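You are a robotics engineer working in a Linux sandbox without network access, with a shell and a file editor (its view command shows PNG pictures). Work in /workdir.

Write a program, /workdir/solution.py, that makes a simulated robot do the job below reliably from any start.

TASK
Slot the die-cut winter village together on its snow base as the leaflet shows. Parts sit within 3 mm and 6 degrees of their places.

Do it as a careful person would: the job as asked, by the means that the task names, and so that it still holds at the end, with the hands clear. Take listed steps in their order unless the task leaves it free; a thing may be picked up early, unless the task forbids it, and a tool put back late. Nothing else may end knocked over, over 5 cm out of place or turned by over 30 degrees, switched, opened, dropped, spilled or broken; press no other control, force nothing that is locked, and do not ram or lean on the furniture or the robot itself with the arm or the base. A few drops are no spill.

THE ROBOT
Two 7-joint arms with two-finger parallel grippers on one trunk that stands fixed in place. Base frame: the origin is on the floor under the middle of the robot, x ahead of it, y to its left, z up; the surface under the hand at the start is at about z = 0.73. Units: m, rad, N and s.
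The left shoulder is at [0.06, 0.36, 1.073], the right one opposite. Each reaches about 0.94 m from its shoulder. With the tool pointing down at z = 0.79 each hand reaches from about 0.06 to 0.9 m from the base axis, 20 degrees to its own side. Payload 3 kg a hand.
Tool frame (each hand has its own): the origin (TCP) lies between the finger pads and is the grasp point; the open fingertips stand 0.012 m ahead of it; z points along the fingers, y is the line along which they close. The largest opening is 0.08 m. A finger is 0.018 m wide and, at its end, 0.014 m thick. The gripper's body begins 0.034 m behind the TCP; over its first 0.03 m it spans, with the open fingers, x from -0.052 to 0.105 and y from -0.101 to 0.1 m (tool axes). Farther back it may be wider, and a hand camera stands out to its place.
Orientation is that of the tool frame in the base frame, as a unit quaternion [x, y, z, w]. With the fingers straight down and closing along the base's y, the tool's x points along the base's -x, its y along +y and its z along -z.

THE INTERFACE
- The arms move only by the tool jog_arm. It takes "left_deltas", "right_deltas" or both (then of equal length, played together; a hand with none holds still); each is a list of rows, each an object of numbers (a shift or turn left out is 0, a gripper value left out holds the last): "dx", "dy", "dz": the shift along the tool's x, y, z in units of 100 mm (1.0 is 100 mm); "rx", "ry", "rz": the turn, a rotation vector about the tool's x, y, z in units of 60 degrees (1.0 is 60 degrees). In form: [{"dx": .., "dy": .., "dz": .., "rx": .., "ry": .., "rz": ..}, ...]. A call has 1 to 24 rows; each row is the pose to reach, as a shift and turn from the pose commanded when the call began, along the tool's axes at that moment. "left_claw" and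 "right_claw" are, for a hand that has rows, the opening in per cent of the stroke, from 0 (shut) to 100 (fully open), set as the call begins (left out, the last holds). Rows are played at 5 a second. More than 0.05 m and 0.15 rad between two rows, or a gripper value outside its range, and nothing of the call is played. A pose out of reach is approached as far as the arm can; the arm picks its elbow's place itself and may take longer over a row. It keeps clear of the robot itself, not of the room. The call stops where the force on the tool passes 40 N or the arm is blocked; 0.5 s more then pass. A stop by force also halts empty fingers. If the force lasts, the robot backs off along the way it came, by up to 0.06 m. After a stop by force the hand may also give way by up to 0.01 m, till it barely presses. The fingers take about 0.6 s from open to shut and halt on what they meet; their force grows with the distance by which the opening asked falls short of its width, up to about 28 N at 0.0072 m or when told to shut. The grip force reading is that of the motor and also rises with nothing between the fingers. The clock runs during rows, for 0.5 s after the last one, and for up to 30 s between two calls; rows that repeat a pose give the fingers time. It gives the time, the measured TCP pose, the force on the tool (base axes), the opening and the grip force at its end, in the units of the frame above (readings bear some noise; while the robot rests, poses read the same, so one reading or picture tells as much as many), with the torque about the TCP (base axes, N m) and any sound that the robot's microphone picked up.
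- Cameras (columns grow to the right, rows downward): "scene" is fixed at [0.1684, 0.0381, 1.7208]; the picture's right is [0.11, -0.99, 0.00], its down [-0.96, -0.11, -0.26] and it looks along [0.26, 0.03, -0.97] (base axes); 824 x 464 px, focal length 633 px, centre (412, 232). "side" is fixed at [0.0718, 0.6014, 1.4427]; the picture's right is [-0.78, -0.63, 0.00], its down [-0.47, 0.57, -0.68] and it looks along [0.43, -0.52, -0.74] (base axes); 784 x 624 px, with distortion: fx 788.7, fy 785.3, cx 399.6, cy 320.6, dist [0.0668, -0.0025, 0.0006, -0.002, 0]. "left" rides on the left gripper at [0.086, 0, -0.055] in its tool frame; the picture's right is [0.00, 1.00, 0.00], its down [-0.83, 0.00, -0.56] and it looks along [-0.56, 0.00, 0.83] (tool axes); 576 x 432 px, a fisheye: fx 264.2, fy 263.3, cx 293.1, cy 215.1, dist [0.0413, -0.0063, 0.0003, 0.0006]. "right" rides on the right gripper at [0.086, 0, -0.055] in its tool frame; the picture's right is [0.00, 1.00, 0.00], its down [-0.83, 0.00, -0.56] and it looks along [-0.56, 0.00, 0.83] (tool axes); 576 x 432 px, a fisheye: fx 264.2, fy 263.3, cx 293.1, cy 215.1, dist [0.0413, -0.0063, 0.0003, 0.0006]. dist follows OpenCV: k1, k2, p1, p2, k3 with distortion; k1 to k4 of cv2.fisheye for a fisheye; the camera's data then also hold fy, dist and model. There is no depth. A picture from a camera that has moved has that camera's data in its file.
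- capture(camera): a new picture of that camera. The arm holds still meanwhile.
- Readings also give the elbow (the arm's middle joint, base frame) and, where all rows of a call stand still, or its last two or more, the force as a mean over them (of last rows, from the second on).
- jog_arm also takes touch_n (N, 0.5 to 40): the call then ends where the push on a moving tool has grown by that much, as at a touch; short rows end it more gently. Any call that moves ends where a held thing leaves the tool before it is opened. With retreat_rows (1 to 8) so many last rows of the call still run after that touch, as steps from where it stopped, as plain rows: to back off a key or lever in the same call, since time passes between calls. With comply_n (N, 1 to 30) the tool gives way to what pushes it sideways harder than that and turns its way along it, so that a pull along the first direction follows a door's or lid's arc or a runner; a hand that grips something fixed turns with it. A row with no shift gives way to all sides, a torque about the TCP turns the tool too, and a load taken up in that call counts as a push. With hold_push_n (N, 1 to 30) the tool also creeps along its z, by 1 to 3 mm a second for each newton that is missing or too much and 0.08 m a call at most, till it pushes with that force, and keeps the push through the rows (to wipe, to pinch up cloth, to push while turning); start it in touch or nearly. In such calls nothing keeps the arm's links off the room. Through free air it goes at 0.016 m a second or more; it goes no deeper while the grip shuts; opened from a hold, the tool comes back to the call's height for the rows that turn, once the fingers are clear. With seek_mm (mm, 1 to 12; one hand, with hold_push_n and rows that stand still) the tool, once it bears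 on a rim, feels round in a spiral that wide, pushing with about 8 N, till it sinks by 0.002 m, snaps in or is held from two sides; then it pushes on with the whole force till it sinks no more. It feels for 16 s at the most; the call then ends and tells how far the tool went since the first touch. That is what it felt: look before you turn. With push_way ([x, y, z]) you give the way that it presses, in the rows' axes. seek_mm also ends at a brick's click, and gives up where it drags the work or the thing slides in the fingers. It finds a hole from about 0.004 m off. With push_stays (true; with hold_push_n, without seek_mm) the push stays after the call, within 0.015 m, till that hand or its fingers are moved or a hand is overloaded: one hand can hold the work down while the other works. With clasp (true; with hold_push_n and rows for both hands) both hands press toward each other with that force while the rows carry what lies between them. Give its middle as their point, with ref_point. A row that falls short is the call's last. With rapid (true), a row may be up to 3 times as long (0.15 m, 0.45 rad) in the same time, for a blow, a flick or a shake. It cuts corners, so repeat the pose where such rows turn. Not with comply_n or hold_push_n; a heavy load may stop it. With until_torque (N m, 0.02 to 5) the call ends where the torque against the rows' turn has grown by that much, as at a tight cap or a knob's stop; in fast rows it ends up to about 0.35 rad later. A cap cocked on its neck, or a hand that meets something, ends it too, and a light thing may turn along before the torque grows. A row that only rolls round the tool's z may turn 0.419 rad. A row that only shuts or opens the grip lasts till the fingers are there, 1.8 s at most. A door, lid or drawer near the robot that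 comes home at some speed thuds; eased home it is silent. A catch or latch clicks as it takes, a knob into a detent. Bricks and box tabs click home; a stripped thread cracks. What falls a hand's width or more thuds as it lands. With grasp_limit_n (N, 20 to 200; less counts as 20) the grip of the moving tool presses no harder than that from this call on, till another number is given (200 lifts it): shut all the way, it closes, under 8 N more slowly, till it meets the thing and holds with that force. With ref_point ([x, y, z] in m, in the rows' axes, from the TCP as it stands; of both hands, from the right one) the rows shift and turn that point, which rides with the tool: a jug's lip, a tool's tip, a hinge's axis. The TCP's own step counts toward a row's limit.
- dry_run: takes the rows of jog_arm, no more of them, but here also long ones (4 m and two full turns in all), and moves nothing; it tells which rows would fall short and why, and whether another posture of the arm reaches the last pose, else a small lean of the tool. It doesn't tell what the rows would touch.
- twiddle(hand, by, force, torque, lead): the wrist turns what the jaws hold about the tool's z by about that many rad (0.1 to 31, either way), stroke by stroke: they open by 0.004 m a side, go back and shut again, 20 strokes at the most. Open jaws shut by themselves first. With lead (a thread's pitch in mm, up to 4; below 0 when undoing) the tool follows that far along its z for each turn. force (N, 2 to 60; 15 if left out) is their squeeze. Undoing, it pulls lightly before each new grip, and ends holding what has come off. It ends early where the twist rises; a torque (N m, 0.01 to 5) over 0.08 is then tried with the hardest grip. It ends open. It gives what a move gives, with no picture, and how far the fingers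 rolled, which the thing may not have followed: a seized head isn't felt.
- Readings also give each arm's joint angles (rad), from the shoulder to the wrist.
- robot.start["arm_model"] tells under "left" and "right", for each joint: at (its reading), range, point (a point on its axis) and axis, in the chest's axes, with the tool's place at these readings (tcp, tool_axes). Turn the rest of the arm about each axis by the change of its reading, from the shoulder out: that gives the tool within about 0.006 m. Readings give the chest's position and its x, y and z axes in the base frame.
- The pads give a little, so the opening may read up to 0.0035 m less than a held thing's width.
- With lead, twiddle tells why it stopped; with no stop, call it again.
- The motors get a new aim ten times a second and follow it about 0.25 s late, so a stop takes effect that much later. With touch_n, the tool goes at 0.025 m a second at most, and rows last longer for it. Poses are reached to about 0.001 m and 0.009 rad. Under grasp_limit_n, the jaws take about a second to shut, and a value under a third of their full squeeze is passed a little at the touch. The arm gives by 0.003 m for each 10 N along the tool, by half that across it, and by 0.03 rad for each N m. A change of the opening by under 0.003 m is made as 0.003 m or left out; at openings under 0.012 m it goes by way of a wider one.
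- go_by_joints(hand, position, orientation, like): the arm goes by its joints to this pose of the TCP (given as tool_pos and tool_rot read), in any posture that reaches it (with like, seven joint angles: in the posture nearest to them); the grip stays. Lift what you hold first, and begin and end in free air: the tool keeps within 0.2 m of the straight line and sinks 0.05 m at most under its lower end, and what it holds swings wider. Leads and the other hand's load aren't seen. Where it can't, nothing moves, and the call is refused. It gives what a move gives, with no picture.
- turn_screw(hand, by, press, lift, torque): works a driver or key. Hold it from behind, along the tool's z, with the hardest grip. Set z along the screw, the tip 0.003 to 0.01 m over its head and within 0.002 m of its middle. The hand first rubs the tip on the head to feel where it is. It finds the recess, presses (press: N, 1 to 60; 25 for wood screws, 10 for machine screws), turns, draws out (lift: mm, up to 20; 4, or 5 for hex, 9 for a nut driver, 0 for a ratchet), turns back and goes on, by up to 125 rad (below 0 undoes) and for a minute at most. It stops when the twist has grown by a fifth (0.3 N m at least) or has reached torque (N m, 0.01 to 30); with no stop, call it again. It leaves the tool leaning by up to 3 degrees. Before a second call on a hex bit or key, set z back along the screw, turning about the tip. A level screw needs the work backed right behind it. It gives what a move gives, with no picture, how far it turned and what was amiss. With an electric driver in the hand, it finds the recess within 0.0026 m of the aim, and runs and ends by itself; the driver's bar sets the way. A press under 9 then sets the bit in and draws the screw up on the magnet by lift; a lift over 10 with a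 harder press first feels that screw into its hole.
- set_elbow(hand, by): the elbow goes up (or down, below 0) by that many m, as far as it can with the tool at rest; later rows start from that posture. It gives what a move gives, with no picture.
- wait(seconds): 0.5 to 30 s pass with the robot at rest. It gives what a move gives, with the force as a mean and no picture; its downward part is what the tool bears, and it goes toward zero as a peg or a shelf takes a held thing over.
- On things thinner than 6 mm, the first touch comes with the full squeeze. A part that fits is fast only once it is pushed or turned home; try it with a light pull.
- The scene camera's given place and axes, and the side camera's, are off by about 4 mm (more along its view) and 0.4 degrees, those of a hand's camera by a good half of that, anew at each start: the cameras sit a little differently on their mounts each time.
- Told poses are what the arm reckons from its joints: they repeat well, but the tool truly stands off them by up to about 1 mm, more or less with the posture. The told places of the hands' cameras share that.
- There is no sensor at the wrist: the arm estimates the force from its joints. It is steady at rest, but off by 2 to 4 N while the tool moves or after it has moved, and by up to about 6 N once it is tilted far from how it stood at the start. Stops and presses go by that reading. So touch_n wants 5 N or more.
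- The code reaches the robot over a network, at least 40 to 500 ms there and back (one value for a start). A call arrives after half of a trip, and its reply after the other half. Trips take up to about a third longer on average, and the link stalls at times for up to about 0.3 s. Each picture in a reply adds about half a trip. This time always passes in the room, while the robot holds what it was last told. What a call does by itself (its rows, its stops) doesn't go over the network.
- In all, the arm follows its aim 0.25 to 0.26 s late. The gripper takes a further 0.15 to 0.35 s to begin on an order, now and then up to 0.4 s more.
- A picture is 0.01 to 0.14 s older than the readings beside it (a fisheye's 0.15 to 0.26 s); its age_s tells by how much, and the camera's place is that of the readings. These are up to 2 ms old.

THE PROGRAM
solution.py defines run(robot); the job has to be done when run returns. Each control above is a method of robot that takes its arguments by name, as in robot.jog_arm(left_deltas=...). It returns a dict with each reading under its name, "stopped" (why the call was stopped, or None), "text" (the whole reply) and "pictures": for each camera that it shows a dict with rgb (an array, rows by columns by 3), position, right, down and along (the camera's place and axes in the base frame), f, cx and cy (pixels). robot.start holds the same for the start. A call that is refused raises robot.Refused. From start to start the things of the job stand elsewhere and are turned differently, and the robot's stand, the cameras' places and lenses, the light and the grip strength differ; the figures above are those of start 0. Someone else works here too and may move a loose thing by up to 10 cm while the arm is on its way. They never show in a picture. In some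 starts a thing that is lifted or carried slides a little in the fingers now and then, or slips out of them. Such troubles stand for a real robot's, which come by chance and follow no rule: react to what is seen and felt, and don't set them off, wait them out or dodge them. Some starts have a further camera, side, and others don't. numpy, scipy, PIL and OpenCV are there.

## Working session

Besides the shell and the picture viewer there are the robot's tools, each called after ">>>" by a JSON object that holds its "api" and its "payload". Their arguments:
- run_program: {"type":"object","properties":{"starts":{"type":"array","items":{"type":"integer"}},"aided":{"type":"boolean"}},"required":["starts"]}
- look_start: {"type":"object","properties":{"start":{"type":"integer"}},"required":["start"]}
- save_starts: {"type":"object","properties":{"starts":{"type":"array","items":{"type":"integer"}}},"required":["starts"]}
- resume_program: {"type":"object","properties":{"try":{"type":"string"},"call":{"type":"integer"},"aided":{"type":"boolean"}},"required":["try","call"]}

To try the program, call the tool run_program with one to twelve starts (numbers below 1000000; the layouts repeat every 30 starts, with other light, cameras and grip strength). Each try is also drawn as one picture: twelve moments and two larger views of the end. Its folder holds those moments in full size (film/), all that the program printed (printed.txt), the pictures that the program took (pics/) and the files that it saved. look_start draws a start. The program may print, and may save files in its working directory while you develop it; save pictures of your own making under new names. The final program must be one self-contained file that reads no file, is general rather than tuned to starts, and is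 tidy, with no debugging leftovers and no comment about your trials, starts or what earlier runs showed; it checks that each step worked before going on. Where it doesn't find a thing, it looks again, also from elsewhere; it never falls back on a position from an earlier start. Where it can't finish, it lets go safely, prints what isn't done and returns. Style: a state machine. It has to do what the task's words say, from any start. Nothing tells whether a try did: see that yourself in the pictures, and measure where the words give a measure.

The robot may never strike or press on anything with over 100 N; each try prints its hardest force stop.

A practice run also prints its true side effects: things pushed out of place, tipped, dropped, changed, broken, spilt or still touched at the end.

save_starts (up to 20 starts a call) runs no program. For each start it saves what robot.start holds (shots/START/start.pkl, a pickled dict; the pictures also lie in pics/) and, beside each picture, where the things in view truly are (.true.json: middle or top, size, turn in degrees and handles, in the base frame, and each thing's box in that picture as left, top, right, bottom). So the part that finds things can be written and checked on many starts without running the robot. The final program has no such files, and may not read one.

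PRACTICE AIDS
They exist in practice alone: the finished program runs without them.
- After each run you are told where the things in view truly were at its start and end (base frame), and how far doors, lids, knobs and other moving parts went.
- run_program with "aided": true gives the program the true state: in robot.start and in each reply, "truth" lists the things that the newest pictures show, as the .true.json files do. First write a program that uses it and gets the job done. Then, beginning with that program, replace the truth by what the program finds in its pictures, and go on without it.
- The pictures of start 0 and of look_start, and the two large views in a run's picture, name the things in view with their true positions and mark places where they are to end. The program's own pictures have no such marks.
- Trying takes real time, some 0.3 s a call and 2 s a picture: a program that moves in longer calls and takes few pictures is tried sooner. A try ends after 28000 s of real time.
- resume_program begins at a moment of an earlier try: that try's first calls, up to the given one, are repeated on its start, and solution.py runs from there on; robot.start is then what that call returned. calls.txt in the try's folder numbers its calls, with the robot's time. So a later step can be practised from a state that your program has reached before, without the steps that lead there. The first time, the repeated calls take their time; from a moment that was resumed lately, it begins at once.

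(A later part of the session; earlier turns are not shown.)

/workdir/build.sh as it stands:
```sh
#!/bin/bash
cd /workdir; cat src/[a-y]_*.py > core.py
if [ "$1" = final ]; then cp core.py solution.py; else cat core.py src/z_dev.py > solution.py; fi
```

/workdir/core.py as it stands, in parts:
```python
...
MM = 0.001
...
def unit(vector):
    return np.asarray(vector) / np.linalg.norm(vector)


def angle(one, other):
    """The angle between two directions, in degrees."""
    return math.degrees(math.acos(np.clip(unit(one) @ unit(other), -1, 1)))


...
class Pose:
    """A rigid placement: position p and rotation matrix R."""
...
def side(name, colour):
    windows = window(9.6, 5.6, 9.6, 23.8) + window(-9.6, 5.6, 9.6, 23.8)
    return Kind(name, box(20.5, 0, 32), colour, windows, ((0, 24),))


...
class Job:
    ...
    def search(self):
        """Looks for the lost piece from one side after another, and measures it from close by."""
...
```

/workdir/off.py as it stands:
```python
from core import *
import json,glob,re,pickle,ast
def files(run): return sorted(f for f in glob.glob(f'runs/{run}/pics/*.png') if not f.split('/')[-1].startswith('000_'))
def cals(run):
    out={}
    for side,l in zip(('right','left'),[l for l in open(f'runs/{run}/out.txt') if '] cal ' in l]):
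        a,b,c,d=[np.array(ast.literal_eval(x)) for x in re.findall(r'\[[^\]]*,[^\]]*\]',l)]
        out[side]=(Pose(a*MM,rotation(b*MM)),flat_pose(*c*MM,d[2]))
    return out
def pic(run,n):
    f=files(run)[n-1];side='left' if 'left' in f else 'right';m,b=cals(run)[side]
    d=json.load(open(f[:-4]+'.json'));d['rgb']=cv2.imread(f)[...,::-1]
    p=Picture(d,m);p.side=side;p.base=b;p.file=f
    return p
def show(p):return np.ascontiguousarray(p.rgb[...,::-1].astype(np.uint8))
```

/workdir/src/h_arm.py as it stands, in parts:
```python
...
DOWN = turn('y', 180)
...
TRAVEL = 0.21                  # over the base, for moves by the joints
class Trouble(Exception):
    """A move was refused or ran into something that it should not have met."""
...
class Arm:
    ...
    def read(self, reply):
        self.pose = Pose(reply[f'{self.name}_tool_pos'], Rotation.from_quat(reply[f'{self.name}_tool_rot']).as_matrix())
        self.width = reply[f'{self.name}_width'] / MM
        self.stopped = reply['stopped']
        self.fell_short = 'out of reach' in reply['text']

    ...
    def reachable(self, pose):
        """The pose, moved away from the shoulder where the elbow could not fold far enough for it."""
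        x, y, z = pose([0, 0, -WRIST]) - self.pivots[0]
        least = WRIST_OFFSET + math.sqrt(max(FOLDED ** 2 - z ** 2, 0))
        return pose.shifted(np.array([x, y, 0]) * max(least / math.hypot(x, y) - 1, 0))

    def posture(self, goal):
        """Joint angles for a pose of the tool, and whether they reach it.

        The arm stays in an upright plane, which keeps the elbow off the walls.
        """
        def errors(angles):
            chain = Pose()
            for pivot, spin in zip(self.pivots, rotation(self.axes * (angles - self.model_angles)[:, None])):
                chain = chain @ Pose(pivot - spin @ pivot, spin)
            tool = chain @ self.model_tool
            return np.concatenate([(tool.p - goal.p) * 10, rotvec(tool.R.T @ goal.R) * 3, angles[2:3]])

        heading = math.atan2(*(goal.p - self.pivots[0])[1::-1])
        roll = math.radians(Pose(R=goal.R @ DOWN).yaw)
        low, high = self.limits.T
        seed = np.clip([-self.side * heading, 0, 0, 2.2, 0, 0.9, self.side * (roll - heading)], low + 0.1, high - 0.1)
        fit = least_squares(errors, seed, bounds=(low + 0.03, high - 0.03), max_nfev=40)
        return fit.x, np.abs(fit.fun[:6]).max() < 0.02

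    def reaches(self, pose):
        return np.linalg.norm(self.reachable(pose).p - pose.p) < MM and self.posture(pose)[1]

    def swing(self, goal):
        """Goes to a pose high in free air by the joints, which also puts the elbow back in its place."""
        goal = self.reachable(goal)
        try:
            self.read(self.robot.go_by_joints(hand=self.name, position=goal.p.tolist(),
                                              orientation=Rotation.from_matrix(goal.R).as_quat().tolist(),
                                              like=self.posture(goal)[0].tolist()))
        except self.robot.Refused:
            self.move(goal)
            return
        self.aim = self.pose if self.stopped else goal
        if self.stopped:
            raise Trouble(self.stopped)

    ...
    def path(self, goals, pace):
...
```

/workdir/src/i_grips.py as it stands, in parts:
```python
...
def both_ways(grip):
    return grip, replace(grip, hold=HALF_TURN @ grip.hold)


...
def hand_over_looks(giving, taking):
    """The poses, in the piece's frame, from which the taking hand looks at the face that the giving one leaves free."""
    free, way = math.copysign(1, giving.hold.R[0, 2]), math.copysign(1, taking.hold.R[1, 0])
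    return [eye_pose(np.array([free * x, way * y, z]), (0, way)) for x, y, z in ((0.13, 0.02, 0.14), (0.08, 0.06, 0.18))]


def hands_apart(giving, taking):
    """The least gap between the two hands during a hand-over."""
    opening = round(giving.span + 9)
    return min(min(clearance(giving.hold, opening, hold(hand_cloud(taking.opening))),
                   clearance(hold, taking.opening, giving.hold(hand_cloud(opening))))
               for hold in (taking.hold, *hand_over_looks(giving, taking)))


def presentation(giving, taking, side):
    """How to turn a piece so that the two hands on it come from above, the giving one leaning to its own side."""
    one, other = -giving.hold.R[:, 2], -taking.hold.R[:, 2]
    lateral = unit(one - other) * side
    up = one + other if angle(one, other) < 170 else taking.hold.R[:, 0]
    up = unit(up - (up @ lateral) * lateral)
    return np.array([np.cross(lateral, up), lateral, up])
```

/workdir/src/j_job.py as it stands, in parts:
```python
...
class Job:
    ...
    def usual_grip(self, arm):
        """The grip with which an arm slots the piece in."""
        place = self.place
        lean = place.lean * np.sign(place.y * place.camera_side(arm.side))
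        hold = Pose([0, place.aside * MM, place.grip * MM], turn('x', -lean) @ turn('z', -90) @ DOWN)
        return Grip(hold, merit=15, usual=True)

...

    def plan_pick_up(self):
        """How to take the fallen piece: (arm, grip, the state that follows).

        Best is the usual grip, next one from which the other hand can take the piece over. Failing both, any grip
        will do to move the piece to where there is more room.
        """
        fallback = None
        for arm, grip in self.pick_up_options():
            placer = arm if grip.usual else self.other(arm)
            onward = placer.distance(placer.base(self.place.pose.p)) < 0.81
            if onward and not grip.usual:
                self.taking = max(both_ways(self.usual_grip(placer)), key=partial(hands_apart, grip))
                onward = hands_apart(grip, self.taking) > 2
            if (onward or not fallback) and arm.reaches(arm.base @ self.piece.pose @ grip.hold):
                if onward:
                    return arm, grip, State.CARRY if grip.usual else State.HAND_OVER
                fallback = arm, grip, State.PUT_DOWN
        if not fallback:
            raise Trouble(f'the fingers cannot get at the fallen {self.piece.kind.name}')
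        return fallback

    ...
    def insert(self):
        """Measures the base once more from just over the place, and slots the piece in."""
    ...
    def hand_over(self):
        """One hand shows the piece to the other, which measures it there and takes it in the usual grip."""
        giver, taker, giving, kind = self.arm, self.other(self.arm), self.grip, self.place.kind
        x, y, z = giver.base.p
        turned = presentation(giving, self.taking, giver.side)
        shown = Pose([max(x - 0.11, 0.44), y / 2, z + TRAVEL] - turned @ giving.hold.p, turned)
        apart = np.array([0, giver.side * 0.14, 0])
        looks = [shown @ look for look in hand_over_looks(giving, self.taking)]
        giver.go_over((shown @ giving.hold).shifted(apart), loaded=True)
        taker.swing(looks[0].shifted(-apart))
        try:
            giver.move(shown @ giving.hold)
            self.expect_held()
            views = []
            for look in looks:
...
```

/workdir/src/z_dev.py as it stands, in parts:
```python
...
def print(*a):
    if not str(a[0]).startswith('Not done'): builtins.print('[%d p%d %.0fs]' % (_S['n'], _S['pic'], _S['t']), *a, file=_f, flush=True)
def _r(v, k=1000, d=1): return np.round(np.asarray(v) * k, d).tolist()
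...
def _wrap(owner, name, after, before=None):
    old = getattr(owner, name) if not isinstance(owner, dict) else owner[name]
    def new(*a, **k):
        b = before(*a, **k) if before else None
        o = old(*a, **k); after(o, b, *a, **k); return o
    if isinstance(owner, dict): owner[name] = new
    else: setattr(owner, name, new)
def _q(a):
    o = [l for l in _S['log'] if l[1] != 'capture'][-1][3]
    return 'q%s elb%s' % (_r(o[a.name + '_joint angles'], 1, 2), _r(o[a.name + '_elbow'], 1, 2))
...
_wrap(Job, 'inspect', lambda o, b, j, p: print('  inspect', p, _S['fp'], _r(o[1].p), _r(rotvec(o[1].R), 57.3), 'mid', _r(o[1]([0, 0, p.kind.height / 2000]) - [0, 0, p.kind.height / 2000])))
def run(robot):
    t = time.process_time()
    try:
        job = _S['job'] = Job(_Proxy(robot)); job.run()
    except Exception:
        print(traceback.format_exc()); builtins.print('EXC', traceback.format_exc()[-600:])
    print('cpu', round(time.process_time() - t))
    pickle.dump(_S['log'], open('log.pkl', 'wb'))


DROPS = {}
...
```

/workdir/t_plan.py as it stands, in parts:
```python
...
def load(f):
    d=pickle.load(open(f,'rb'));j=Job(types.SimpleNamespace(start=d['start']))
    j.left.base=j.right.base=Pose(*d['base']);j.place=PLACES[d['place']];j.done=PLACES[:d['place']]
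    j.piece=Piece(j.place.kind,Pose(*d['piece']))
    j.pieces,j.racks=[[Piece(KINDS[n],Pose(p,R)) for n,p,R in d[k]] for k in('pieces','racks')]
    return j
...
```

```bash
cd /workdir && python - <<'E'
p='src/h_arm.py';s=open(p).read()
s=s.replace('''        roll = math.radians(Pose(R=goal.R @ DOWN).yaw)
        low, high = self.limits.T
        seed = np.clip([-self.side * heading, 0, 0, 2.2, 0, 0.9, self.side * (roll - heading)], low + 0.1, high - 0.1)
''','''        roll = math.remainder(math.radians(Pose(R=goal.R @ DOWN).yaw) - heading, math.tau)
        low, high = self.limits.T
        seed = np.clip([-self.side * heading, 0, 0, 2.2, 0, 0.9, self.side * roll], low + 0.1, high - 0.1)
''')
s=s.replace('''        """Joint angles for a pose of the tool, and whether they reach it.
''','''        """Joint angles for a pose of the tool, and by how much they miss it (1 is 0.1 m or 19 degrees).
''')
s=s.replace("return fit.x, np.abs(fit.fun[:6]).max() < 0.02","return fit.x, np.abs(fit.fun[:6]).max()")
s=s.replace("< MM and self.posture(pose)[1]","< MM and self.posture(pose)[1] < 0.02")
s=s.replace('''        goal = self.reachable(goal)
        try:
''','''        goal = self.reachable(goal)
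        angles, miss = self.posture(goal)
        if miss > 0.2:
            raise Trouble(f'the {self.name} arm would have to stick its elbow out')
        try:
''')
s=s.replace("like=self.posture(goal)[0].tolist()","like=angles.tolist()")
open(p,'w').write(s)

p='src/j_job.py';s=open(p).read()
s=s.replace('''    def plan_pick_up(self):''','''    def take_over_grip(self, giver, giving):
        """The grip in which the other hand can take the piece from one that holds it so, if there is any."""
        taker = self.other(giver)
        for taking in sorted(both_ways(self.usual_grip(taker)), key=partial(hands_apart, giving), reverse=True):
            shown = presentation(giver, giving, taking)
            if (hands_apart(giving, taking) > 2 and giver.reaches(shown @ giving.hold)
                    and all(taker.reaches(shown @ hold) for hold in (taking.hold, *hand_over_looks(giving, taking)))):
                return taking
        return None

    def plan_pick_up(self):''')
s=s.replace('''                self.taking = max(both_ways(self.usual_grip(placer)), key=partial(hands_apart, grip))
                onward = hands_apart(grip, self.taking) > 2
''','''                onward = self.taking = self.take_over_grip(arm, grip)
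''')
s=s.replace('''        x, y, z = giver.base.p
        turned = presentation(giving, self.taking, giver.side)
        shown = Pose([max(x - 0.11, 0.44), y / 2, z + TRAVEL] - turned @ giving.hold.p, turned)
''','''        shown = presentation(giver, giving, self.taking)
''')
open(p,'w').write(s)

p='src/i_grips.py';s=open(p).read()
i=s.index('def presentation')
s=s[:i]+'''def presentation(giver, giving, taking):
    """The pose in which to show a piece: both hands on it come from above, the giving one leaning to its own side."""
    one, other = -giving.hold.R[:, 2], -taking.hold.R[:, 2]
    lateral = unit(one - other) * giver.side
    up = one + other if angle(one, other) < 170 else taking.hold.R[:, 0]
    up = unit(up - (up @ lateral) * lateral)
    turned = np.array([np.cross(lateral, up), lateral, up])
    x, y, z = giver.base.p
    return Pose([max(x - 0.11, 0.44), y / 2, z + TRAVEL] - turned @ giving.hold.p, turned)
'''
open(p,'w').write(s)

p='src/z_dev.py';s=open(p).read()
s=s.replace("def run(robot):\n    t = time.process_time()\n","""_wrap(Arm, 'swing', lambda o, b, a, g: b > .02 and print('  POSTURE', round(b, 2), a.name, _r(g.p, 1, 2), _q(a)), lambda a, g: a.posture(a.reachable(g))[1])
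RANDOM = dict(n=0, among=range(18), salt=0)
def run(robot):
    t = time.process_time()
    rng = np.random.default_rng(int(abs(robot.start['left_tool_pos'][0] * 1e4 + robot.start['right_tool_pos'][1] * 1e7)) + RANDOM['salt'])
    for k in rng.choice(list(RANDOM['among']), RANDOM['n'], replace=False): DROPS[int(k)] = float(rng.uniform(0, 1))
    print('drops', DROPS)
""")
open(p,'w').write(s)
E
./build.sh; cat t_plan.py; python - <<'E'
import sys; sys.path.insert(0,'/workdir')
import os; os.chdir('/workdir')
from t_plan import *
import glob,time
for f in sorted(glob.glob('runs/021_*/plan*.pkl')+glob.glob('runs/020_*/plan*.pkl')):
    j=load(f);t=time.time()
    try:
        a,g,n=j.plan_pick_up();print(f[5:],a.name,g.span,n.name,round(time.time()-t,1))
    except Trouble as e:print(f[5:],e,round(time.time()-t,1))
E
```

```text
from core import *
import pickle,json,types
KINDS={k.name:k for k in (*BOARDS,ROOF)}
def load(f):
    d=pickle.load(open(f,'rb'));j=Job(types.SimpleNamespace(start=d['start']))
    j.left.base=j.right.base=Pose(*d['base']);j.place=PLACES[d['place']];j.done=PLACES[:d['place']]
    j.piece=Piece(j.place.kind,Pose(*d['piece']))
    j.pieces,j.racks=[[Piece(KINDS[n],Pose(p,R)) for n,p,R in d[k]] for k in('pieces','racks')]
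    return j
def say(j):
    o=j.pick_up_options()
    try:
        a,g,s=j.plan_pick_up();t=j.piece.pose@g.hold
        print(j.place,len(o),a.name,s.name,g.span,np.round(g.hold.p*1000),g.hold.R[:,2].round(1),'lean',round(angle(t.R[:,2],-UP)),'gap',round(clearance(t,g.opening,j.surroundings(j.piece.pose.p)),1))
    except Trouble as e: print(j.place,len(o),e)
if __name__=='__main__':
    import sys
    for f in sys.argv[1:]: say(load(f))
021_start2/plan370.pkl right 3.0 CARRY 2.0
021_start2/plan489.pkl left 3.0 CARRY 1.7
021_start2/plan565.pkl left 20 HAND_OVER 0.4
021_start2/plan583.pkl left 20 HAND_OVER 0.5
021_start2/plan611.pkl right 20 HAND_OVER 0.5
021_start2/plan623.pkl right 20 HAND_OVER 0.6
021_start2/plan635.pkl right 20 HAND_OVER 0.5
021_start36/plan451.pkl left 3.0 CARRY 1.0
021_start36/plan536.pkl left 20 HAND_OVER 0.6
021_start36/plan554.pkl left 20 HAND_OVER 0.6
021_start36/plan647.pkl left 3.0 HAND_OVER 1.2
021_start36/plan676.pkl left 3.0 HAND_OVER 1.3
021_start43/plan456.pkl left 3.0 CARRY 1.0
021_start43/plan534.pkl left 20 HAND_OVER 0.6
021_start43/plan551.pkl left 20 HAND_OVER 0.6
021_start44/plan450.pkl left 3.0 CARRY 0.9
021_start44/plan550.pkl left 20 HAND_OVER 0.6
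021_start44/plan567.pkl left 20 HAND_OVER 0.6
021_start44/plan620.pkl left 3.0 CARRY 1.4
021_start44/plan663.pkl right 3.0 CARRY 1.0
021_start44/plan681.pkl left 20 HAND_OVER 9.1
021_start7/plan448.pkl right 3.0 HAND_OVER 1.2
021_start7/plan466.pkl right 3.0 CARRY 0.9
021_start7/plan567.pkl right 20 PUT_DOWN 1.2
021_start7/plan592.pkl right 20 HAND_OVER 0.6/workdir/core.py:36: RuntimeWarning: invalid value encountered in divide
  return np.asarray(vector) / np.linalg.norm(vector)
```

```bash
cd /workdir && python - <<'E'
p='src/j_job.py';s=open(p).read()
s=s.replace('''            shown = presentation(giver, giving, taking)
            if (hands_apart(giving, taking) > 2 and giver.reaches(shown @ giving.hold)
                    and all(taker.reaches(shown @ hold) for hold in (taking.hold, *hand_over_looks(giving, taking)))):
                return taking
''','''            if hands_apart(giving, taking) > 2:
                shown, holds = presentation(giver, giving, taking), (taking.hold, *hand_over_looks(giving, taking))
                if giver.reaches(shown @ giving.hold) and all(taker.reaches(shown @ hold) for hold in holds):
                    return taking
''')
open(p,'w').write(s)
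E
./build.sh; echo "RANDOM.update(n=3)" >> solution.py
cat > v.sh <<'E'
#!/bin/bash
# v.sh run-glob : the eventful lines of the logs
for d in runs/$1; do echo "== $d"; grep -v 'track\| feel\|grasp w\|  sink\|locate\|  inspect\| cal \|WIGGLE\|heard: thud\|survey\|  swing' $d/out.txt | awk '/MISS/{m++; if(m>2)next} !/MISS/{if(m>2)print "   ...",m,"misses"; m=0} {print}' | cut -c1-${2:-170} | head -${3:-45}; done
E
chmod +x v.sh
```

```text
(no output)
```

>>> {"api": "run_program", "payload": {"starts": [0,1,3,10,16,27], "aided": true}}

```text
start 0: the program ran to its end; ended at 440 s after 167 calls; force stops 0; side effects: none; picture: runs/022_start0/film.png
truly, at the start (base frame, m): night sky backdrop middle [0.56, 0.317, 0.798], turned -90.0 degrees; red cottage side middle [0.35, 0.36, 0.768], turned -90.0 degrees; red cottage gable middle [0.42, 0.274, 0.78], turned -90.0 degrees; red cottage side middle [0.35, -0.272, 0.768], turned -90.0 degrees; red cottage gable middle [0.56, -0.25, 0.78], turned -90.0 degrees; blue cottage side middle [0.35, 0.274, 0.768], turned -90.0 degrees; blue cottage gable middle [0.49, 0.36, 0.78], turned -90.0 degrees; blue cottage side middle [0.35, -0.142, 0.768], turned -90.0 degrees; blue cottage gable middle [0.42, -0.164, 0.78], turned -90.0 degrees; green forked fir half middle [0.42, 0.36, 0.78], turned -90.0 degrees; teal starred fir half middle [0.49, 0.274, 0.786], turned -90.0 degrees; green forked fir half middle [0.49, -0.164, 0.78], turned -90.0 degrees; teal starred fir half middle [0.56, -0.164, 0.786], turned -90.0 degrees; green forked fir half middle [0.42, -0.25, 0.78], turned -90.0 degrees; teal starred fir half middle [0.49, -0.25, 0.786], turned -90.0 degrees; board snowman middle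 [0.35, -0.207, 0.776], turned -90.0 degrees
truly, at the end (base frame, m): night sky backdrop middle [0.538, 0.055, 0.8], turned -90.0 degrees; red cottage side middle [0.35, 0.36, 0.768], turned -90.0 degrees; red cottage gable middle [0.42, 0.274, 0.78], turned -90.0 degrees; red cottage side middle [0.35, -0.272, 0.768], turned -90.0 degrees; red cottage gable middle [0.56, -0.25, 0.78], turned -90.0 degrees; blue cottage side middle [0.35, 0.274, 0.768], turned -90.0 degrees; blue cottage gable middle [0.49, 0.36, 0.78], turned -90.0 degrees; blue cottage side middle [0.35, -0.142, 0.768], turned -90.0 degrees; blue cottage gable middle [0.42, -0.164, 0.78], turned -90.0 degrees; green forked fir half middle [0.42, 0.36, 0.78], turned -90.0 degrees; teal starred fir half middle [0.49, 0.274, 0.786], turned -90.0 degrees; green forked fir half middle [0.49, -0.164, 0.78], turned -90.0 degrees; teal starred fir half middle [0.56, -0.164, 0.786], turned -90.0 degrees; green forked fir half middle [0.42, -0.25, 0.78], turned -90.0 degrees; teal starred fir half middle [0.49, -0.25, 0.786], turned -90.0 degrees; board snowman middle [0.388, -0.181, 0.753], turned -60.0 degrees

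start 1: the program ran to its end; ended at 1049 s after 525 calls; force stops 0; side effects: none; picture: runs/022_start1/film.png
truly, at the start (base frame, m): night sky backdrop middle [0.56, 0.267, 0.798], turned -90.0 degrees; red cottage side middle [0.35, 0.31, 0.768], turned -90.0 degrees; red cottage gable middle [0.42, 0.224, 0.78], turned -90.0 degrees; red cottage side middle [0.35, -0.322, 0.768], turned -90.0 degrees; red cottage gable middle [0.56, -0.3, 0.78], turned -90.0 degrees; blue cottage side middle [0.35, 0.224, 0.768], turned -90.0 degrees; blue cottage gable middle [0.49, 0.31, 0.78], turned -90.0 degrees; blue cottage side middle [0.35, -0.192, 0.768], turned -90.0 degrees; blue cottage gable middle [0.42, -0.214, 0.78], turned -90.0 degrees; green forked fir half middle [0.42, 0.31, 0.78], turned -90.0 degrees; teal starred fir half middle [0.49, 0.224, 0.786], turned -90.0 degrees; green forked fir half middle [0.49, -0.214, 0.78], turned -90.0 degrees; teal starred fir half middle [0.56, -0.214, 0.786], turned -90.0 degrees; green forked fir half middle [0.42, -0.3, 0.78], turned -90.0 degrees; teal starred fir half middle [0.49, -0.3, 0.786], turned -90.0 degrees; board snowman middle [0.35, -0.257, 0.776], turned -90.0 degrees
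truly, at the end (base frame, m): night sky backdrop middle [0.538, 0.006, 0.8], turned -90.0 degrees; red cottage side middle [0.489, 0.076, 0.77], turned 0.0 degrees; red cottage gable middle [0.511, 0.054, 0.782], turned -90.0 degrees; red cottage side middle [0.489, 0.031, 0.77], turned 180.0 degrees; red cottage gable middle [0.466, 0.054, 0.782], turned -90.0 degrees; blue cottage side middle [0.489, -0.02, 0.77], turned -180.0 degrees; blue cottage gable middle [0.466, -0.042, 0.782], turned -90.0 degrees; blue cottage side middle [0.489, -0.065, 0.77], turned -180.0 degrees; blue cottage gable middle [0.511, -0.042, 0.782], turned -90.0 degrees; green forked fir half middle [0.511, 0.117, 0.782], turned -90.0 degrees; teal starred fir half middle [0.511, 0.117, 0.797], turned 0.0 degrees; green forked fir half middle [0.511, -0.106, 0.782], turned -90.0 degrees; teal starred fir half middle [0.511, -0.106, 0.797], turned -180.0 degrees; green forked fir half middle [0.451, 0.114, 0.782], turned -90.0 degrees; teal starred fir half middle [0.451, 0.114, 0.797], turned 180.0 degrees; board snowman middle [0.447, -0.101, 0.778], turned -90.0 degrees

start 3: the program ran to its end; ended at 1129 s after 586 calls; force stops 0; side effects: none; picture: runs/022_start3/film.png
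truly, at the start (base frame, m): night sky backdrop middle [0.61, 0.267, 0.798], turned -90.0 degrees; red cottage side middle [0.4, 0.31, 0.768], turned -90.0 degrees; red cottage gable middle [0.47, 0.224, 0.78], turned -90.0 degrees; red cottage side middle [0.4, -0.322, 0.768], turned -90.0 degrees; red cottage gable middle [0.61, -0.3, 0.78], turned -90.0 degrees; blue cottage side middle [0.4, 0.224, 0.768], turned -90.0 degrees; blue cottage gable middle [0.54, 0.31, 0.78], turned -90.0 degrees; blue cottage side middle [0.4, -0.192, 0.768], turned -90.0 degrees; blue cottage gable middle [0.47, -0.214, 0.78], turned -90.0 degrees; green forked fir half middle [0.47, 0.31, 0.78], turned -90.0 degrees; teal starred fir half middle [0.54, 0.224, 0.786], turned -90.0 degrees; green forked fir half middle [0.54, -0.214, 0.78], turned -90.0 degrees; teal starred fir half middle [0.61, -0.214, 0.786], turned -90.0 degrees; green forked fir half middle [0.47, -0.3, 0.78], turned -90.0 degrees; teal starred fir half middle [0.54, -0.3, 0.786], turned -90.0 degrees; board snowman middle [0.4, -0.257, 0.776], turned -90.0 degrees
truly, at the end (base frame, m): night sky backdrop middle [0.59, 0.005, 0.8], turned -90.0 degrees; red cottage side middle [0.539, 0.076, 0.77], turned 0.0 degrees; red cottage gable middle [0.561, 0.053, 0.782], turned -90.0 degrees; red cottage side middle [0.539, 0.031, 0.77], turned 180.0 degrees; red cottage gable middle [0.517, 0.053, 0.782], turned -90.0 degrees; blue cottage side middle [0.538, -0.02, 0.77], turned -180.0 degrees; blue cottage gable middle [0.516, -0.043, 0.782], turned -90.0 degrees; blue cottage side middle [0.538, -0.065, 0.77], turned -180.0 degrees; blue cottage gable middle [0.561, -0.043, 0.782], turned -90.0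 degrees; green forked fir half middle [0.47, 0.31, 0.78], turned -90.0 degrees; teal starred fir half middle [0.54, 0.224, 0.786], turned -90.0 degrees; green forked fir half middle [0.54, -0.214, 0.78], turned -90.0 degrees; teal starred fir half middle [0.61, -0.214, 0.786], turned -90.0 degrees; green forked fir half middle [0.47, -0.3, 0.78], turned -90.0 degrees; teal starred fir half middle [0.54, -0.3, 0.786], turned -90.0 degrees; board snowman middle [0.497, -0.101, 0.778], turned -90.0 degrees

start 10: the program ran to its end; ended at 920 s after 460 calls; force stops 0; side effects: none; picture: runs/022_start10/film.png
truly, at the start (base frame, m): night sky backdrop middle [0.66, 0.217, 0.798], turned -90.0 degrees; red cottage side middle [0.45, 0.26, 0.768], turned -90.0 degrees; red cottage gable middle [0.52, 0.174, 0.78], turned -90.0 degrees; red cottage side middle [0.45, -0.372, 0.768], turned -90.0 degrees; red cottage gable middle [0.66, -0.35, 0.78], turned -90.0 degrees; blue cottage side middle [0.45, 0.174, 0.768], turned -90.0 degrees; blue cottage gable middle [0.59, 0.26, 0.78], turned -90.0 degrees; blue cottage side middle [0.45, -0.242, 0.768], turned -90.0 degrees; blue cottage gable middle [0.52, -0.264, 0.78], turned -90.0 degrees; green forked fir half middle [0.52, 0.26, 0.78], turned -90.0 degrees; teal starred fir half middle [0.59, 0.174, 0.786], turned -90.0 degrees; green forked fir half middle [0.59, -0.264, 0.78], turned -90.0 degrees; teal starred fir half middle [0.66, -0.264, 0.786], turned -90.0 degrees; green forked fir half middle [0.52, -0.35, 0.78], turned -90.0 degrees; teal starred fir half middle [0.59, -0.35, 0.786], turned -90.0 degrees; board snowman middle [0.45, -0.307, 0.776], turned -90.0 degrees
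truly, at the end (base frame, m): night sky backdrop middle [0.64, -0.045, 0.8], turned -90.0 degrees; red cottage side middle [0.588, 0.026, 0.77], turned 0.0 degrees; red cottage gable middle [0.611, 0.003, 0.782], turned -90.0 degrees; red cottage side middle [0.588, -0.019, 0.77], turned 180.0 degrees; red cottage gable middle [0.566, 0.004, 0.782], turned -90.0 degrees; blue cottage side middle [0.588, -0.07, 0.77], turned 0.0 degrees; blue cottage gable middle [0.566, -0.093, 0.782], turned -90.0 degrees; blue cottage side middle [0.588, -0.115, 0.77], turned -180.0 degrees; blue cottage gable middle [0.611, -0.093, 0.782], turned -90.0 degrees; green forked fir half middle [0.52, 0.26, 0.78], turned -90.0 degrees; teal starred fir half middle [0.59, 0.174, 0.786], turned -90.0 degrees; green forked fir half middle [0.59, -0.264, 0.78], turned -90.0 degrees; teal starred fir half middle [0.66, -0.264, 0.786], turned -90.0 degrees; green forked fir half middle [0.52, -0.35, 0.78], turned -90.0 degrees; teal starred fir half middle [0.59, -0.35, 0.786], turned -90.0 degrees; board snowman middle [0.547, -0.151, 0.778], turned -90.0 degrees

start 16: the program ran to its end; ended at 472 s after 190 calls; force stops 0; side effects: none; picture: runs/022_start16/film.png
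truly, at the start (base frame, m): night sky backdrop middle [0.61, 0.167, 0.798], turned -90.0 degrees; red cottage side middle [0.4, 0.21, 0.768], turned -90.0 degrees; red cottage gable middle [0.47, 0.124, 0.78], turned -90.0 degrees; red cottage side middle [0.4, -0.422, 0.768], turned -90.0 degrees; red cottage gable middle [0.61, -0.4, 0.78], turned -90.0 degrees; blue cottage side middle [0.4, 0.124, 0.768], turned -90.0 degrees; blue cottage gable middle [0.54, 0.21, 0.78], turned -90.0 degrees; blue cottage side middle [0.4, -0.292, 0.768], turned -90.0 degrees; blue cottage gable middle [0.47, -0.314, 0.78], turned -90.0 degrees; green forked fir half middle [0.47, 0.21, 0.78], turned -90.0 degrees; teal starred fir half middle [0.54, 0.124, 0.786], turned -90.0 degrees; green forked fir half middle [0.54, -0.314, 0.78], turned -90.0 degrees; teal starred fir half middle [0.61, -0.314, 0.786], turned -90.0 degrees; green forked fir half middle [0.47, -0.4, 0.78], turned -90.0 degrees; teal starred fir half middle [0.54, -0.4, 0.786], turned -90.0 degrees; board snowman middle [0.4, -0.357, 0.776], turned -90.0 degrees
truly, at the end (base frame, m): night sky backdrop middle [0.588, -0.095, 0.8], turned -90.0 degrees; red cottage side middle [0.437, 0.187, 0.748], turned -82.0 degrees; red cottage gable middle [0.47, 0.124, 0.78], turned -90.0 degrees; red cottage side middle [0.4, -0.422, 0.768], turned -90.0 degrees; red cottage gable middle [0.61, -0.4, 0.78], turned -90.0 degrees; blue cottage side middle [0.4, 0.124, 0.768], turned -90.0 degrees; blue cottage gable middle [0.54, 0.21, 0.78], turned -90.0 degrees; blue cottage side middle [0.4, -0.292, 0.768], turned -90.0 degrees; blue cottage gable middle [0.47, -0.314, 0.78], turned -90.0 degrees;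 green forked fir half middle [0.47, 0.21, 0.78], turned -90.0 degrees; teal starred fir half middle [0.54, 0.124, 0.786], turned -90.0 degrees; green forked fir half middle [0.54, -0.314, 0.78], turned -90.0 degrees; teal starred fir half middle [0.61, -0.314, 0.786], turned -90.0 degrees; green forked fir half middle [0.47, -0.4, 0.78], turned -90.0 degrees; teal starred fir half middle [0.54, -0.4, 0.786], turned -90.0 degrees; board snowman middle [0.498, -0.201, 0.778], turned -90.0 degrees

start 27: the program ran to its end; ended at 924 s after 471 calls; force stops 0; side effects: none; picture: runs/022_start27/film.png
truly, at the start (base frame, m): night sky backdrop middle [0.66, 0.367, 0.798], turned -90.0 degrees; red cottage side middle [0.45, 0.41, 0.768], turned -90.0 degrees; red cottage gable middle [0.52, 0.324, 0.78], turned -90.0 degrees; red cottage side middle [0.45, -0.222, 0.768], turned -90.0 degrees; red cottage gable middle [0.66, -0.2, 0.78], turned -90.0 degrees; blue cottage side middle [0.45, 0.324, 0.768], turned -90.0 degrees; blue cottage gable middle [0.59, 0.41, 0.78], turned -90.0 degrees; blue cottage side middle [0.45, -0.092, 0.768], turned -90.0 degrees; blue cottage gable middle [0.52, -0.114, 0.78], turned -90.0 degrees; green forked fir half middle [0.52, 0.41, 0.78], turned -90.0 degrees; teal starred fir half middle [0.59, 0.324, 0.786], turned -90.0 degrees; green forked fir half middle [0.59, -0.114, 0.78], turned -90.0 degrees; teal starred fir half middle [0.66, -0.114, 0.786], turned -90.0 degrees; green forked fir half middle [0.52, -0.2, 0.78], turned -90.0 degrees; teal starred fir half middle [0.59, -0.2, 0.786], turned -90.0 degrees; board snowman middle [0.45, -0.157, 0.776], turned -90.0 degrees
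truly, at the end (base frame, m): night sky backdrop middle [0.641, 0.105, 0.8], turned -90.0 degrees; red cottage side middle [0.589, 0.175, 0.77], turned 0.0 degrees; red cottage gable middle [0.434, 0.024, 0.748], turned 90.0 degrees; red cottage side middle [0.589, 0.131, 0.77], turned 180.0 degrees; red cottage gable middle [0.611, 0.153, 0.782], turned 90.0 degrees; blue cottage side middle [0.589, 0.08, 0.77], turned 0.0 degrees; blue cottage gable middle [0.59, 0.41, 0.78], turned -90.0 degrees; blue cottage side middle [0.589, 0.035, 0.77], turned 180.0 degrees; blue cottage gable middle [0.611, 0.057, 0.782], turned -90.0 degrees; green forked fir half middle [0.52, 0.41, 0.78], turned -90.0 degrees; teal starred fir half middle [0.59, 0.324, 0.786], turned -90.0 degrees; green forked fir half middle [0.59, -0.114, 0.78], turned -90.0 degrees; teal starred fir half middle [0.66, -0.114, 0.786], turned -90.0 degrees; green forked fir half middle [0.52, -0.2, 0.78], turned -90.0 degrees; teal starred fir half middle [0.59, -0.2, 0.786], turned -90.0 degrees; board snowman middle [0.547, -0.001, 0.778], turned -90.0 degrees
```

```bash
cd /workdir && ./v.sh '022_*' 175 30
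```

```text
== runs/022_start0
[0 p0 0s] drops {1: 0.3944171192615181, 5: 0.3020246236246573, 8: 0.21008026696872917}
[79 p18 164s] DROP snowman at (-38, -106) [0.418, -0.094, 0.878]
[79 p18 164s] CARRY: the snowman is no longer held
[85 p19 171s]   fallen [(0.98, [0.37, -0.19, 0.75]), (0.49, [0.43, -0.14, 0.76]), (0.41, [0.43, -0.14, 0.77])]
[91 p22 189s]   measure 0.98 [390.6, -177.2, 755.1] n [-0.67, 0.68, 0.3] up [0.75, 0.6, 0.28] err [-0.6, 1.2, 0.9] -60.0 80
[91 p22 189s] PICK_UP: the fingers cannot get at the fallen snowman
[97 p23 208s]   fallen [(0.98, [0.37, -0.2, 0.75]), (0.98, [0.37, -0.19, 0.75]), (0.54, [0.51, -0.28, 0.77])]
[103 p26 227s]   measure 0.98 [390.8, -177.4, 754.9] n [-0.66, 0.7, 0.28] up [0.75, 0.6, 0.28] err [-0.4, 1.1, 0.7] -60.0 80
[103 p26 227s] PICK_UP: the fingers cannot get at the fallen snowman
[109 p27 245s]   fallen [(0.97, [0.37, -0.19, 0.74]), (0.61, [0.34, -0.29, 0.76]), (0.48, [0.38, -0.29, 0.8])]
[115 p30 264s]   measure 0.98 [391.0, -177.7, 754.0] n [0.62, -0.56, -0.54] up [0.77, 0.57, 0.3] err [-0.3, 0.9, -0.3] -60.0 80
[115 p30 264s] PICK_UP: the fingers cannot get at the fallen snowman
[121 p31 284s]   fallen [(0.96, [0.37, -0.19, 0.74]), (0.56, [0.43, -0.15, 0.77])]
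[127 p34 302s]   measure 0.99 [391.2, -178.4, 753.2] n [-0.58, 0.73, 0.36] up [0.81, 0.51, 0.28] err [-0.2, 0.4, -1.0] -60.0 80
[127 p34 302s] PICK_UP: the fingers cannot get at the fallen snowman
[133 p35 323s]   fallen [(0.97, [0.38, -0.2, 0.75]), (0.59, [0.43, -0.15, 0.77]), (0.48, [0.44, -0.12, 0.77])]
[139 p38 343s]   measure 0.99 [390.1, -176.1, 753.1] n [-0.52, 0.81, 0.28] up [0.85, 0.46, 0.24] err [-1.5, 2.9, -0.9] -60.0 80
[139 p38 343s] PICK_UP: the fingers cannot get at the fallen snowman
[145 p39 362s]   fallen [(0.97, [0.37, -0.19, 0.75]), (0.97, [0.37, -0.19, 0.75]), (0.48, [0.38, -0.29, 0.8])]
[151 p42 382s]   measure 0.98 [390.3, -177.1, 754.9] n [-0.65, 0.71, 0.27] up [0.76, 0.6, 0.27] err [-0.9, 1.3, 0.7] -60.0 80
[151 p42 382s] PICK_UP: the fingers cannot get at the fallen snowman
[157 p43 402s]   fallen [(0.97, [0.37, -0.19, 0.75]), (0.5, [0.42, -0.16, 0.78]), (0.48, [0.38, -0.29, 0.8])]
[163 p46 421s]   measure 0.99 [391.8, -179.1, 754.0] n [-0.52, 0.8, 0.29] up [0.85, 0.45, 0.26] err [0.2, -0.0, -0.1] -60.0 80
[163 p46 421s] PICK_UP: the fingers cannot get at the fallen snowman
[167 p46 440s] cpu 193
== runs/022_start1
[0 p0 0s] drops {5: 0.8266597599196126, 8: 0.0296883851759161, 10: 0.10701647997146935}
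[163 p31 329s] DROP blue side at (4, -25.5) [0.48, -0.02, 0.902]
[163 p31 329s] CARRY: the blue side is no longer held
[169 p32 340s]   fallen [(0.96, [0.38, 0.02, 0.75]), (0.87, [0.38, 0.04, 0.77]), (0.47, [0.38, 0.01, 0.77])]
[175 p35 357s]   measure 0.97 [380.5, 35.6, 748.5] n [0.0, 0.03, 1.0] up [-0.21, 0.98, -0.03] err [-0.6, 0.4, 0.6] -168.0 90
[175 p35 357s] PLAN blue side at (4, -25.5) right span 24 hold [10.0, 0.0, -11.0] [-1.0, 0.0, 0.0] lean 0 gap 13.0
[180 p35 383s]   take right w 22.8 [1.2, 0.0, 0.3] F [-1.3, 0.1, 2.2] (0.91, 1.0) err [-0.6, 0.4, 0.5] -168.0 90
[193 p37 407s]   take left w 2.2 [-0.0, 0.6, 0.3] F [-0.1, -0.6, -0.3] (0.6, 0.47) err [0.6, 0.5, -0.0] 180.0 45
[260 p46 535s] DROP red gable at (-18.5, 48) [0.524, -0.164, 0.931]
[260 p46 535s] CARRY: the red gable is no longer held
[265 p47 542s]   fallen [(0.94, [0.57, -0.28, 0.76]), (0.91, [0.59, -0.28, 0.74])]
[271 p50 556s]   measure 0.94 [598.8, -276.0, 748.7] n [0.28, 0.0, 0.96] up [0.96, -0.0, -0.28] err [-0.3, 0.0, -0.1] -90.0 106
[271 p50 556s] PLAN red gable at (-18.5, 48) right span 48.0 hold [10.0, 0.0, 16.0] [-1.0, 0.0, 0.0] lean 17 gap 12.5
[276 p50 583s]   take right w 46.8 [0.1, 0.0, -0.3] F [-0.2, 1.5, 0.5] (0.94, 1.0) err [-0.3, 0.0, -0.1] -90.0 106
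[289 p52 608s]   take left w 1.9 [-0.0, 0.2, 0.1] F [0.9, -0.9, -0.6] (0.96, 0.86) err [0.6, 0.5, -0.4] -6.0 45
[339 p59 699s] DROP roof at (4, 48) [0.412, -0.012, 0.915]
[339 p59 699s] CARRY: the roof is no longer held
[517 p89 1035s] ADJUST backdrop at (53, 0)
[525 p90 1048s] cpu 85
== runs/022_start10
[0 p0 0s] drops {16: 0.6284877786834606, 14: 0.5025551462605992, 11: 0.7613975811336072}
[250 p44 497s] REFUSED go_by_joints it found no way there; nothing moved
[284 p50 566s] DROP roof at (4, -48) [0.588, -0.091, 0.915]
[284 p50 566s] CARRY: the roof is no longer held
[460 p91 920s] cpu 133
== runs/022_start16
[0 p0 0s] drops {14: 0.9724328280361985, 2: 0.21505865389392442, 12: 0.5054567335724124}
[103 p22 204s] DROP red side at (4, 70.5) [0.451, 0.126, 0.904]
[103 p22 204s] CARRY: the red side is no longer held
[108 p23 210s]   fallen [(0.96, [0.43, 0.19, 0.74]), (0.87, [0.46, 0.19, 0.74]), (0.42, [0.42, 0.2, 0.82])]
[114 p26 225s]   measure 0.96 [442.0, 188.7, 748.4] n [-0.01, -0.01, 1.0] up [0.99, 0.15, 0.01] err [0.8, 1.1, 0.3] -82.0 90
[114 p26 225s] PICK_UP: the fingers cannot get at the fallen red side
[120 p27 245s]   fallen [(0.94, [0.43, 0.18, 0.74]), (0.93, [0.43, 0.18, 0.74]), (0.53, [0.39, 0.12, 0.78])]
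[126 p30 263s]   measure 0.96 [441.9, 188.7, 748.9] n [-0.02, -0.01, 1.0] up [0.99, 0.15, 0.02] err [0.7, 1.1, 0.9] -82.0 90
[126 p30 263s] PICK_UP: the fingers cannot get at the fallen red side
[132 p31 282s]   fallen [(0.94, [0.43, 0.18, 0.74]), (0.93, [0.43, 0.18, 0.74]), (0.52, [0.39, 0.1, 0.76])]
[138 p34 300s]   measure 0.96 [441.9, 188.7, 748.6] n [-0.02, -0.01, 1.0] up [0.99, 0.15, 0.02] err [0.7, 1.0, 0.5] -82.0 90
[138 p34 300s] PICK_UP: the fingers cannot get at the fallen red side
[144 p35 320s]   fallen [(0.95, [0.43, 0.18, 0.74]), (0.93, [0.43, 0.18, 0.74]), (0.43, [0.42, 0.2, 0.78])]
[150 p38 338s]   measure 0.96 [441.9, 188.6, 748.5] n [-0.02, -0.01, 1.0] up [0.99, 0.15, 0.02] err [0.7, 1.0, 0.4] -82.0 90
[150 p38 338s] PICK_UP: the fingers cannot get at the fallen red side
[156 p39 359s]   fallen [(0.94, [0.43, 0.18, 0.74]), (0.93, [0.43, 0.18, 0.73]), (0.47, [0.4, 0.11, 0.76])]
[162 p42 377s]   measure 0.96 [442.1, 188.5, 748.0] n [-0.02, -0.01, 1.0] up [0.99, 0.14, 0.02] err [0.8, 0.9, -0.0] -82.0 90
[162 p42 377s] PICK_UP: the fingers cannot get at the fallen red side
[168 p43 397s]   fallen [(0.94, [0.43, 0.18, 0.74]), (0.93, [0.43, 0.18, 0.74]), (0.45, [0.45, 0.18, 0.76])]
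[174 p46 416s]   measure 0.96 [441.9, 188.6, 748.3] n [-0.02, -0.01, 1.0] up [0.99, 0.15, 0.02] err [0.7, 1.0, 0.2] -82.0 90
[174 p46 416s] PICK_UP: the fingers cannot get at the fallen red side
[180 p47 435s]   fallen [(0.94, [0.43, 0.19, 0.75]), (0.93, [0.43, 0.18, 0.74]), (0.43, [0.42, 0.2, 0.78])]
[186 p50 453s]   measure 0.96 [441.9, 188.6, 748.3] n [-0.0, -0.01, 1.0] up [0.99, 0.14, 0.01] err [0.7, 1.0, 0.3] -82.0 90
[186 p50 453s] PICK_UP: the fingers cannot get at the fallen red side
[190 p50 472s] cpu 189
== runs/022_start27
[0 p0 0s] drops {5: 0.4357173744313432, 10: 0.24301011200371458, 6: 0.6358107564644954}
[159 p30 288s] DROP blue side at (4, -25.5) [0.529, 0.177, 0.904]
[159 p30 288s] CARRY: the blue side is no longer held
[164 p31 295s]   fallen [(0.97, [0.48, 0.25, 0.75]), (0.97, [0.48, 0.25, 0.75]), (0.43, [0.47, 0.29, 0.81])]
[170 p34 311s]   measure 0.97 [466.7, 239.2, 748.7] n [0.0, 0.02, 1.0] up [-0.91, -0.42, 0.01] err [0.6, -1.1, 0.6] -65.0 90
[170 p34 311s] PLAN blue side at (4, -25.5) left span 41.0 hold [10.0, 0.0, -5.0] [-1.0, 0.0, 0.0] lean 0 gap 12.0
[175 p34 335s]   take left w 39.6 [1.2, 0.0, -0.3] F [-1.7, -0.1, 5.0] (0.91, 1.0) err [0.6, -1.1, 0.7] -65.0 90
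[188 p36 357s]   take right w 2.2 [-0.0, 0.3, 0.4] F [-1.4, 0.2, 2.6] (0.5, 0.89) err [0.7, -1.1, 0.6] -1.0 45
[217 p39 406s] DROP red gable at (26.5, 48) [0.611, 0.152, 0.932]
[217 p39 406s] CARRY: the red gable is no longer held
[222 p40 412s]   fallen [(0.95, [0.58, 0.23, 0.76]), (0.94, [0.58, 0.23, 0.75])]
[228 p43 424s]   measure 0.94 [608.3, 231.3, 759.4] n [0.01, -0.02, 1.0] up [1.0, -0.02, -0.01] err [0.1, -0.6, 0.4] -91.0 90
[228 p43 424s] PLAN red gable at (26.5, 48) left span 64.5 hold [10.0, 0.0, 24.0] [-1.0, 0.0, 0.0] lean 0 gap PUT_DOWN
[233 p43 457s]   take left w 63.1 [1.4, -0.2, 0.0] F [-0.8, 1.2, 3.5] (0.94, 1.0) err [0.1, -0.6, 0.4] -91.0 90
[242 p43 476s] REFUSED jog_arm 101.875 is not a number from 0 to 100
[242 p43 476s] PUT_DOWN: 101.875 is not a number from 0 to 100
[255 p44 502s] TEXT right hand out of reach, approached as far as the arm can: row 5 (row 5: joint 7 at its end (1 is at the shoulder); short by 0.006 m and 0.052 rad)
[256 p44 504s] TEXT right hand out of reach, approached as far as the arm can: row 4 (row 4: joint 7 at its end (1 is at the shoulder); short by 0.007 m and 0.017 rad)
[256 p44 504s] INSERT: the right hand fell short of its goal
[257 p44 505s] TEXT right hand out of reach, approached as far as the arm can: row 3 (row 3: joint 7 at its end (1 is at the shoulder); short by 0.018 m and 0.0 rad)
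[257 p44 505s] PUT_DOWN: the right hand fell short of its goal
[258 p44 506s] TEXT right hand out of reach, approached as far as the arm can: row 2 (row 2: joint 7 at its end (1 is at the shoulder); short by 0.012 m and 0.0 rad)
[258 p44 506s] PUT_DOWN: the right hand fell short of its goal
[266 p44 524s] PUT_DOWN red gable at (26.5, 48)
[270 p45 528s]   fallen [(0.71, [0.46, 0.02, 0.75]), (0.68, [0.46, 0.02, 0.75]), (0.33, [0.46, -0.03, 0.81])]
[276 p48 543s]   measure 0.86 [435.7, 20.2, 786.6] n [1.0, -0.0, 0.01] up [-0.0, 0.51, 0.86] err [0.7, 0.0, -0.1] -90.0 31
[276 p48 543s] PLAN red gable at (26.5, 48) left span 3.0 hold [0.0, 0.0, 59.0] [0.0, 0.3, -0.9] lean 11 gap CARRY
[279 p48 565s]   POSTURE 0.03 left [0.43, 0.04, 0.97] q[0.56, -0.05, 0.12, 2.46, 0.25, 0.63, 2.06] elb[0.11, 0.32, 1.39]
[344 p59 686s] ELBOW -477.2 [0.4146, -0.2181, 0.9687] [0.389, -0.347, -0.009, 2.731, -0.003, 0.754, -1.187]
[347 p60 691s] ELBOW -477.3 [0.4148, -0.2181, 0.969] [0.389, -0.346, -0.009, 2.73, -0.005, 0.757, -1.185]
== runs/022_start3
[0 p0 0s] drops {13: 0.8831222972101145, 10: 0.935679900914386, 5: 0.29224148880181633}
[126 p26 224s]   MISS [-0.5, 0.1, 12.3]
[168 p31 297s] DROP blue side at (4, -25.5) [0.459, 0.115, 0.903]
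[168 p31 297s] CARRY: the blue side is no longer held
[173 p32 302s]   fallen [(0.97, [0.43, 0.19, 0.74]), (0.92, [0.46, 0.19, 0.74]), (0.58, [0.43, 0.18, 0.74])]
[179 p35 317s]   measure 0.96 [439.7, 192.8, 747.9] n [-0.0, 0.01, 1.0] up [0.99, 0.13, 0.0] err [-0.5, 0.3, -0.1] -83.0 90
[179 p35 317s] PLAN blue side at (4, -25.5) left span 41.0 hold [11.0, 0.0, 16.0] [-1.0, 0.0, 0.2] lean 12 gap 5.5
[184 p35 342s]   take left w 39.8 [2.0, 0.0, -0.1] F [-1.3, 0.2, 0.0] (0.96, 1.0) err [-0.5, 0.3, -0.1] -83.0 90
[187 p35 349s] STOP stopped (left hand): the held thing left the tool; the commanded pose is now the measured one
[187 p35 349s] HAND_OVER: stopped (left hand): the held thing left the tool; the commanded pose is now the measured one
[191 p36 355s]   fallen [(0.97, [0.42, 0.18, 0.76]), (0.91, [0.44, 0.15, 0.75]), (0.45, [0.38, 0.22, 0.8])]
[197 p39 372s]   measure 0.96 [427.4, 164.7, 753.0] n [0.17, -0.21, 0.96] up [0.59, -0.76, -0.27] err [-1.1, -0.1, 1.1] -142.0 104
[197 p39 372s] PLAN blue side at (4, -25.5) left span 24 hold [10.0, 0.0, -11.0] [-0.5, 0.0, 0.9] lean 44 gap 10.9
[202 p39 398s]   take left w 23.0 [0.1, 0.0, 0.0] F [-2.1, 1.6, -1.5] (0.91, 1.0) err [-1.1, -0.1, 1.1] -142.0 104
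[204 p39 401s] STOP stopped in row 8 (left hand): the held thing left the tool; the commanded pose is now the measured one
[204 p39 401s] HAND_OVER: stopped in row 8 (left hand): the held thing left the tool; the commanded pose is now the measured one
[208 p40 408s]   fallen [(0.97, [0.44, 0.18, 0.75]), (0.91, [0.45, 0.15, 0.75]), (0.57, [0.43, 0.17, 0.74])]
[214 p43 425s]   measure 0.95 [444.6, 168.3, 753.6] n [-0.22, -0.11, 0.97] up [0.4, -0.92, -0.01] err [-1.1, 0.2, 0.6] -157.0 90
[214 p43 425s] PLAN blue side at (4, -25.5) left span 40.5 hold [12.0, 2.0, 12.0] [-0.9, 0.4, 0.0] lean 10 gap PUT_DOWN
[219 p43 449s]   take left w 39.8 [0.2, 0.4, 0.0] F [-0.5, -0.3, 1.3] (0.64, 1.0) err [-1.1, 0.2, 0.6] -157.0 90
[229 p43 471s] PUT_DOWN blue side at (4, -25.5)
[234 p44 480s]   fallen [(0.96, [0.44, -0.0, 0.75]), (0.9, [0.41, 0.0, 0.73]), (0.47, [0.52, -0.06, 0.78])]
[240 p47 496s]   measure 0.96 [420.9, -4.9, 748.4] n [0.0, -0.01, 1.0] up [-1.0, -0.0, 0.0] err [0.2, 0.1, 0.3] 90.0 90
[240 p47 496s] PLAN blue side at (4, -25.5) left span 41.0 hold [10.0, 0.0, 6.0] [-1.0, 0.0, 0.0] lean 0 gap 6.0
[246 p47 523s] PICK_UP: the piece is not between the fingers
[253 p48 535s]   fallen [(0.97, [0.41, -0.09, 0.75]), (0.97, [0.41, -0.09, 0.75]), (0.92, [0.38, -0.09, 0.74])]
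[259 p51 550s]   measure 0.96 [398.3, -92.7, 748.8] n [-0.01, -0.01, 1.0] up [-1.0, 0.04, -0.01] err [0.5, 0.2, 0.8] 88.0 90
[259 p51 550s] PLAN blue side at (4, -25.5) left span 24 hold [11.0, 0.0, -10.0] [-1.0, 0.0, -0.2] lean 12 gap 2.2
[265 p51 581s]   take left w 23.0 [1.5, 0.0, -0.7] F [-1.7, 2.0, 4.1] (0.91, 1.0) err [0.7, -1.4, 0.5] 88.0 90
[278 p53 604s]   take right w 2.5 [0.0, -0.2, -0.0] F [0.8, -1.1, 1.3] (0.5, 0.43) err [0.2, -0.2, 1.1] 178.0 39
```

```bash
cd /workdir && python - <<'E'
from off import *
ims=[]
for run,n in (('022_start0',20),('022_start16',24),('022_start3',None),('022_start10',51)):
    if n is None:
        import re
        l=[l for l in open(f'runs/{run}/out.txt') if 'DROP roof' in l][0];n=int(re.search(r' p(\d+)',l).group(1))+1
    ims.append(show(pic(run,n)))
cv2.imwrite('/tmp/a.png',np.vstack([np.hstack(ims[:2]),np.hstack(ims[2:])]))
E
./v.sh 022_start27 200 80 | tail -n +31 | grep -v ELBOW | head -30;  ./v.sh 022_start3 200 80 | tail -n +31
```

```text
[471 p89 924s] cpu 209
[278 p53 604s]   take right w 2.5 [0.0, -0.2, -0.0] F [0.8, -1.1, 1.3] (0.5, 0.43) err [0.2, -0.2, 1.1] 178.0 39
[388 p69 790s] DROP roof at (4, 48) [0.537, 0.053, 0.916]
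[388 p69 790s] CARRY: the roof is no longer held
[586 p114 1129s] cpu 261
```

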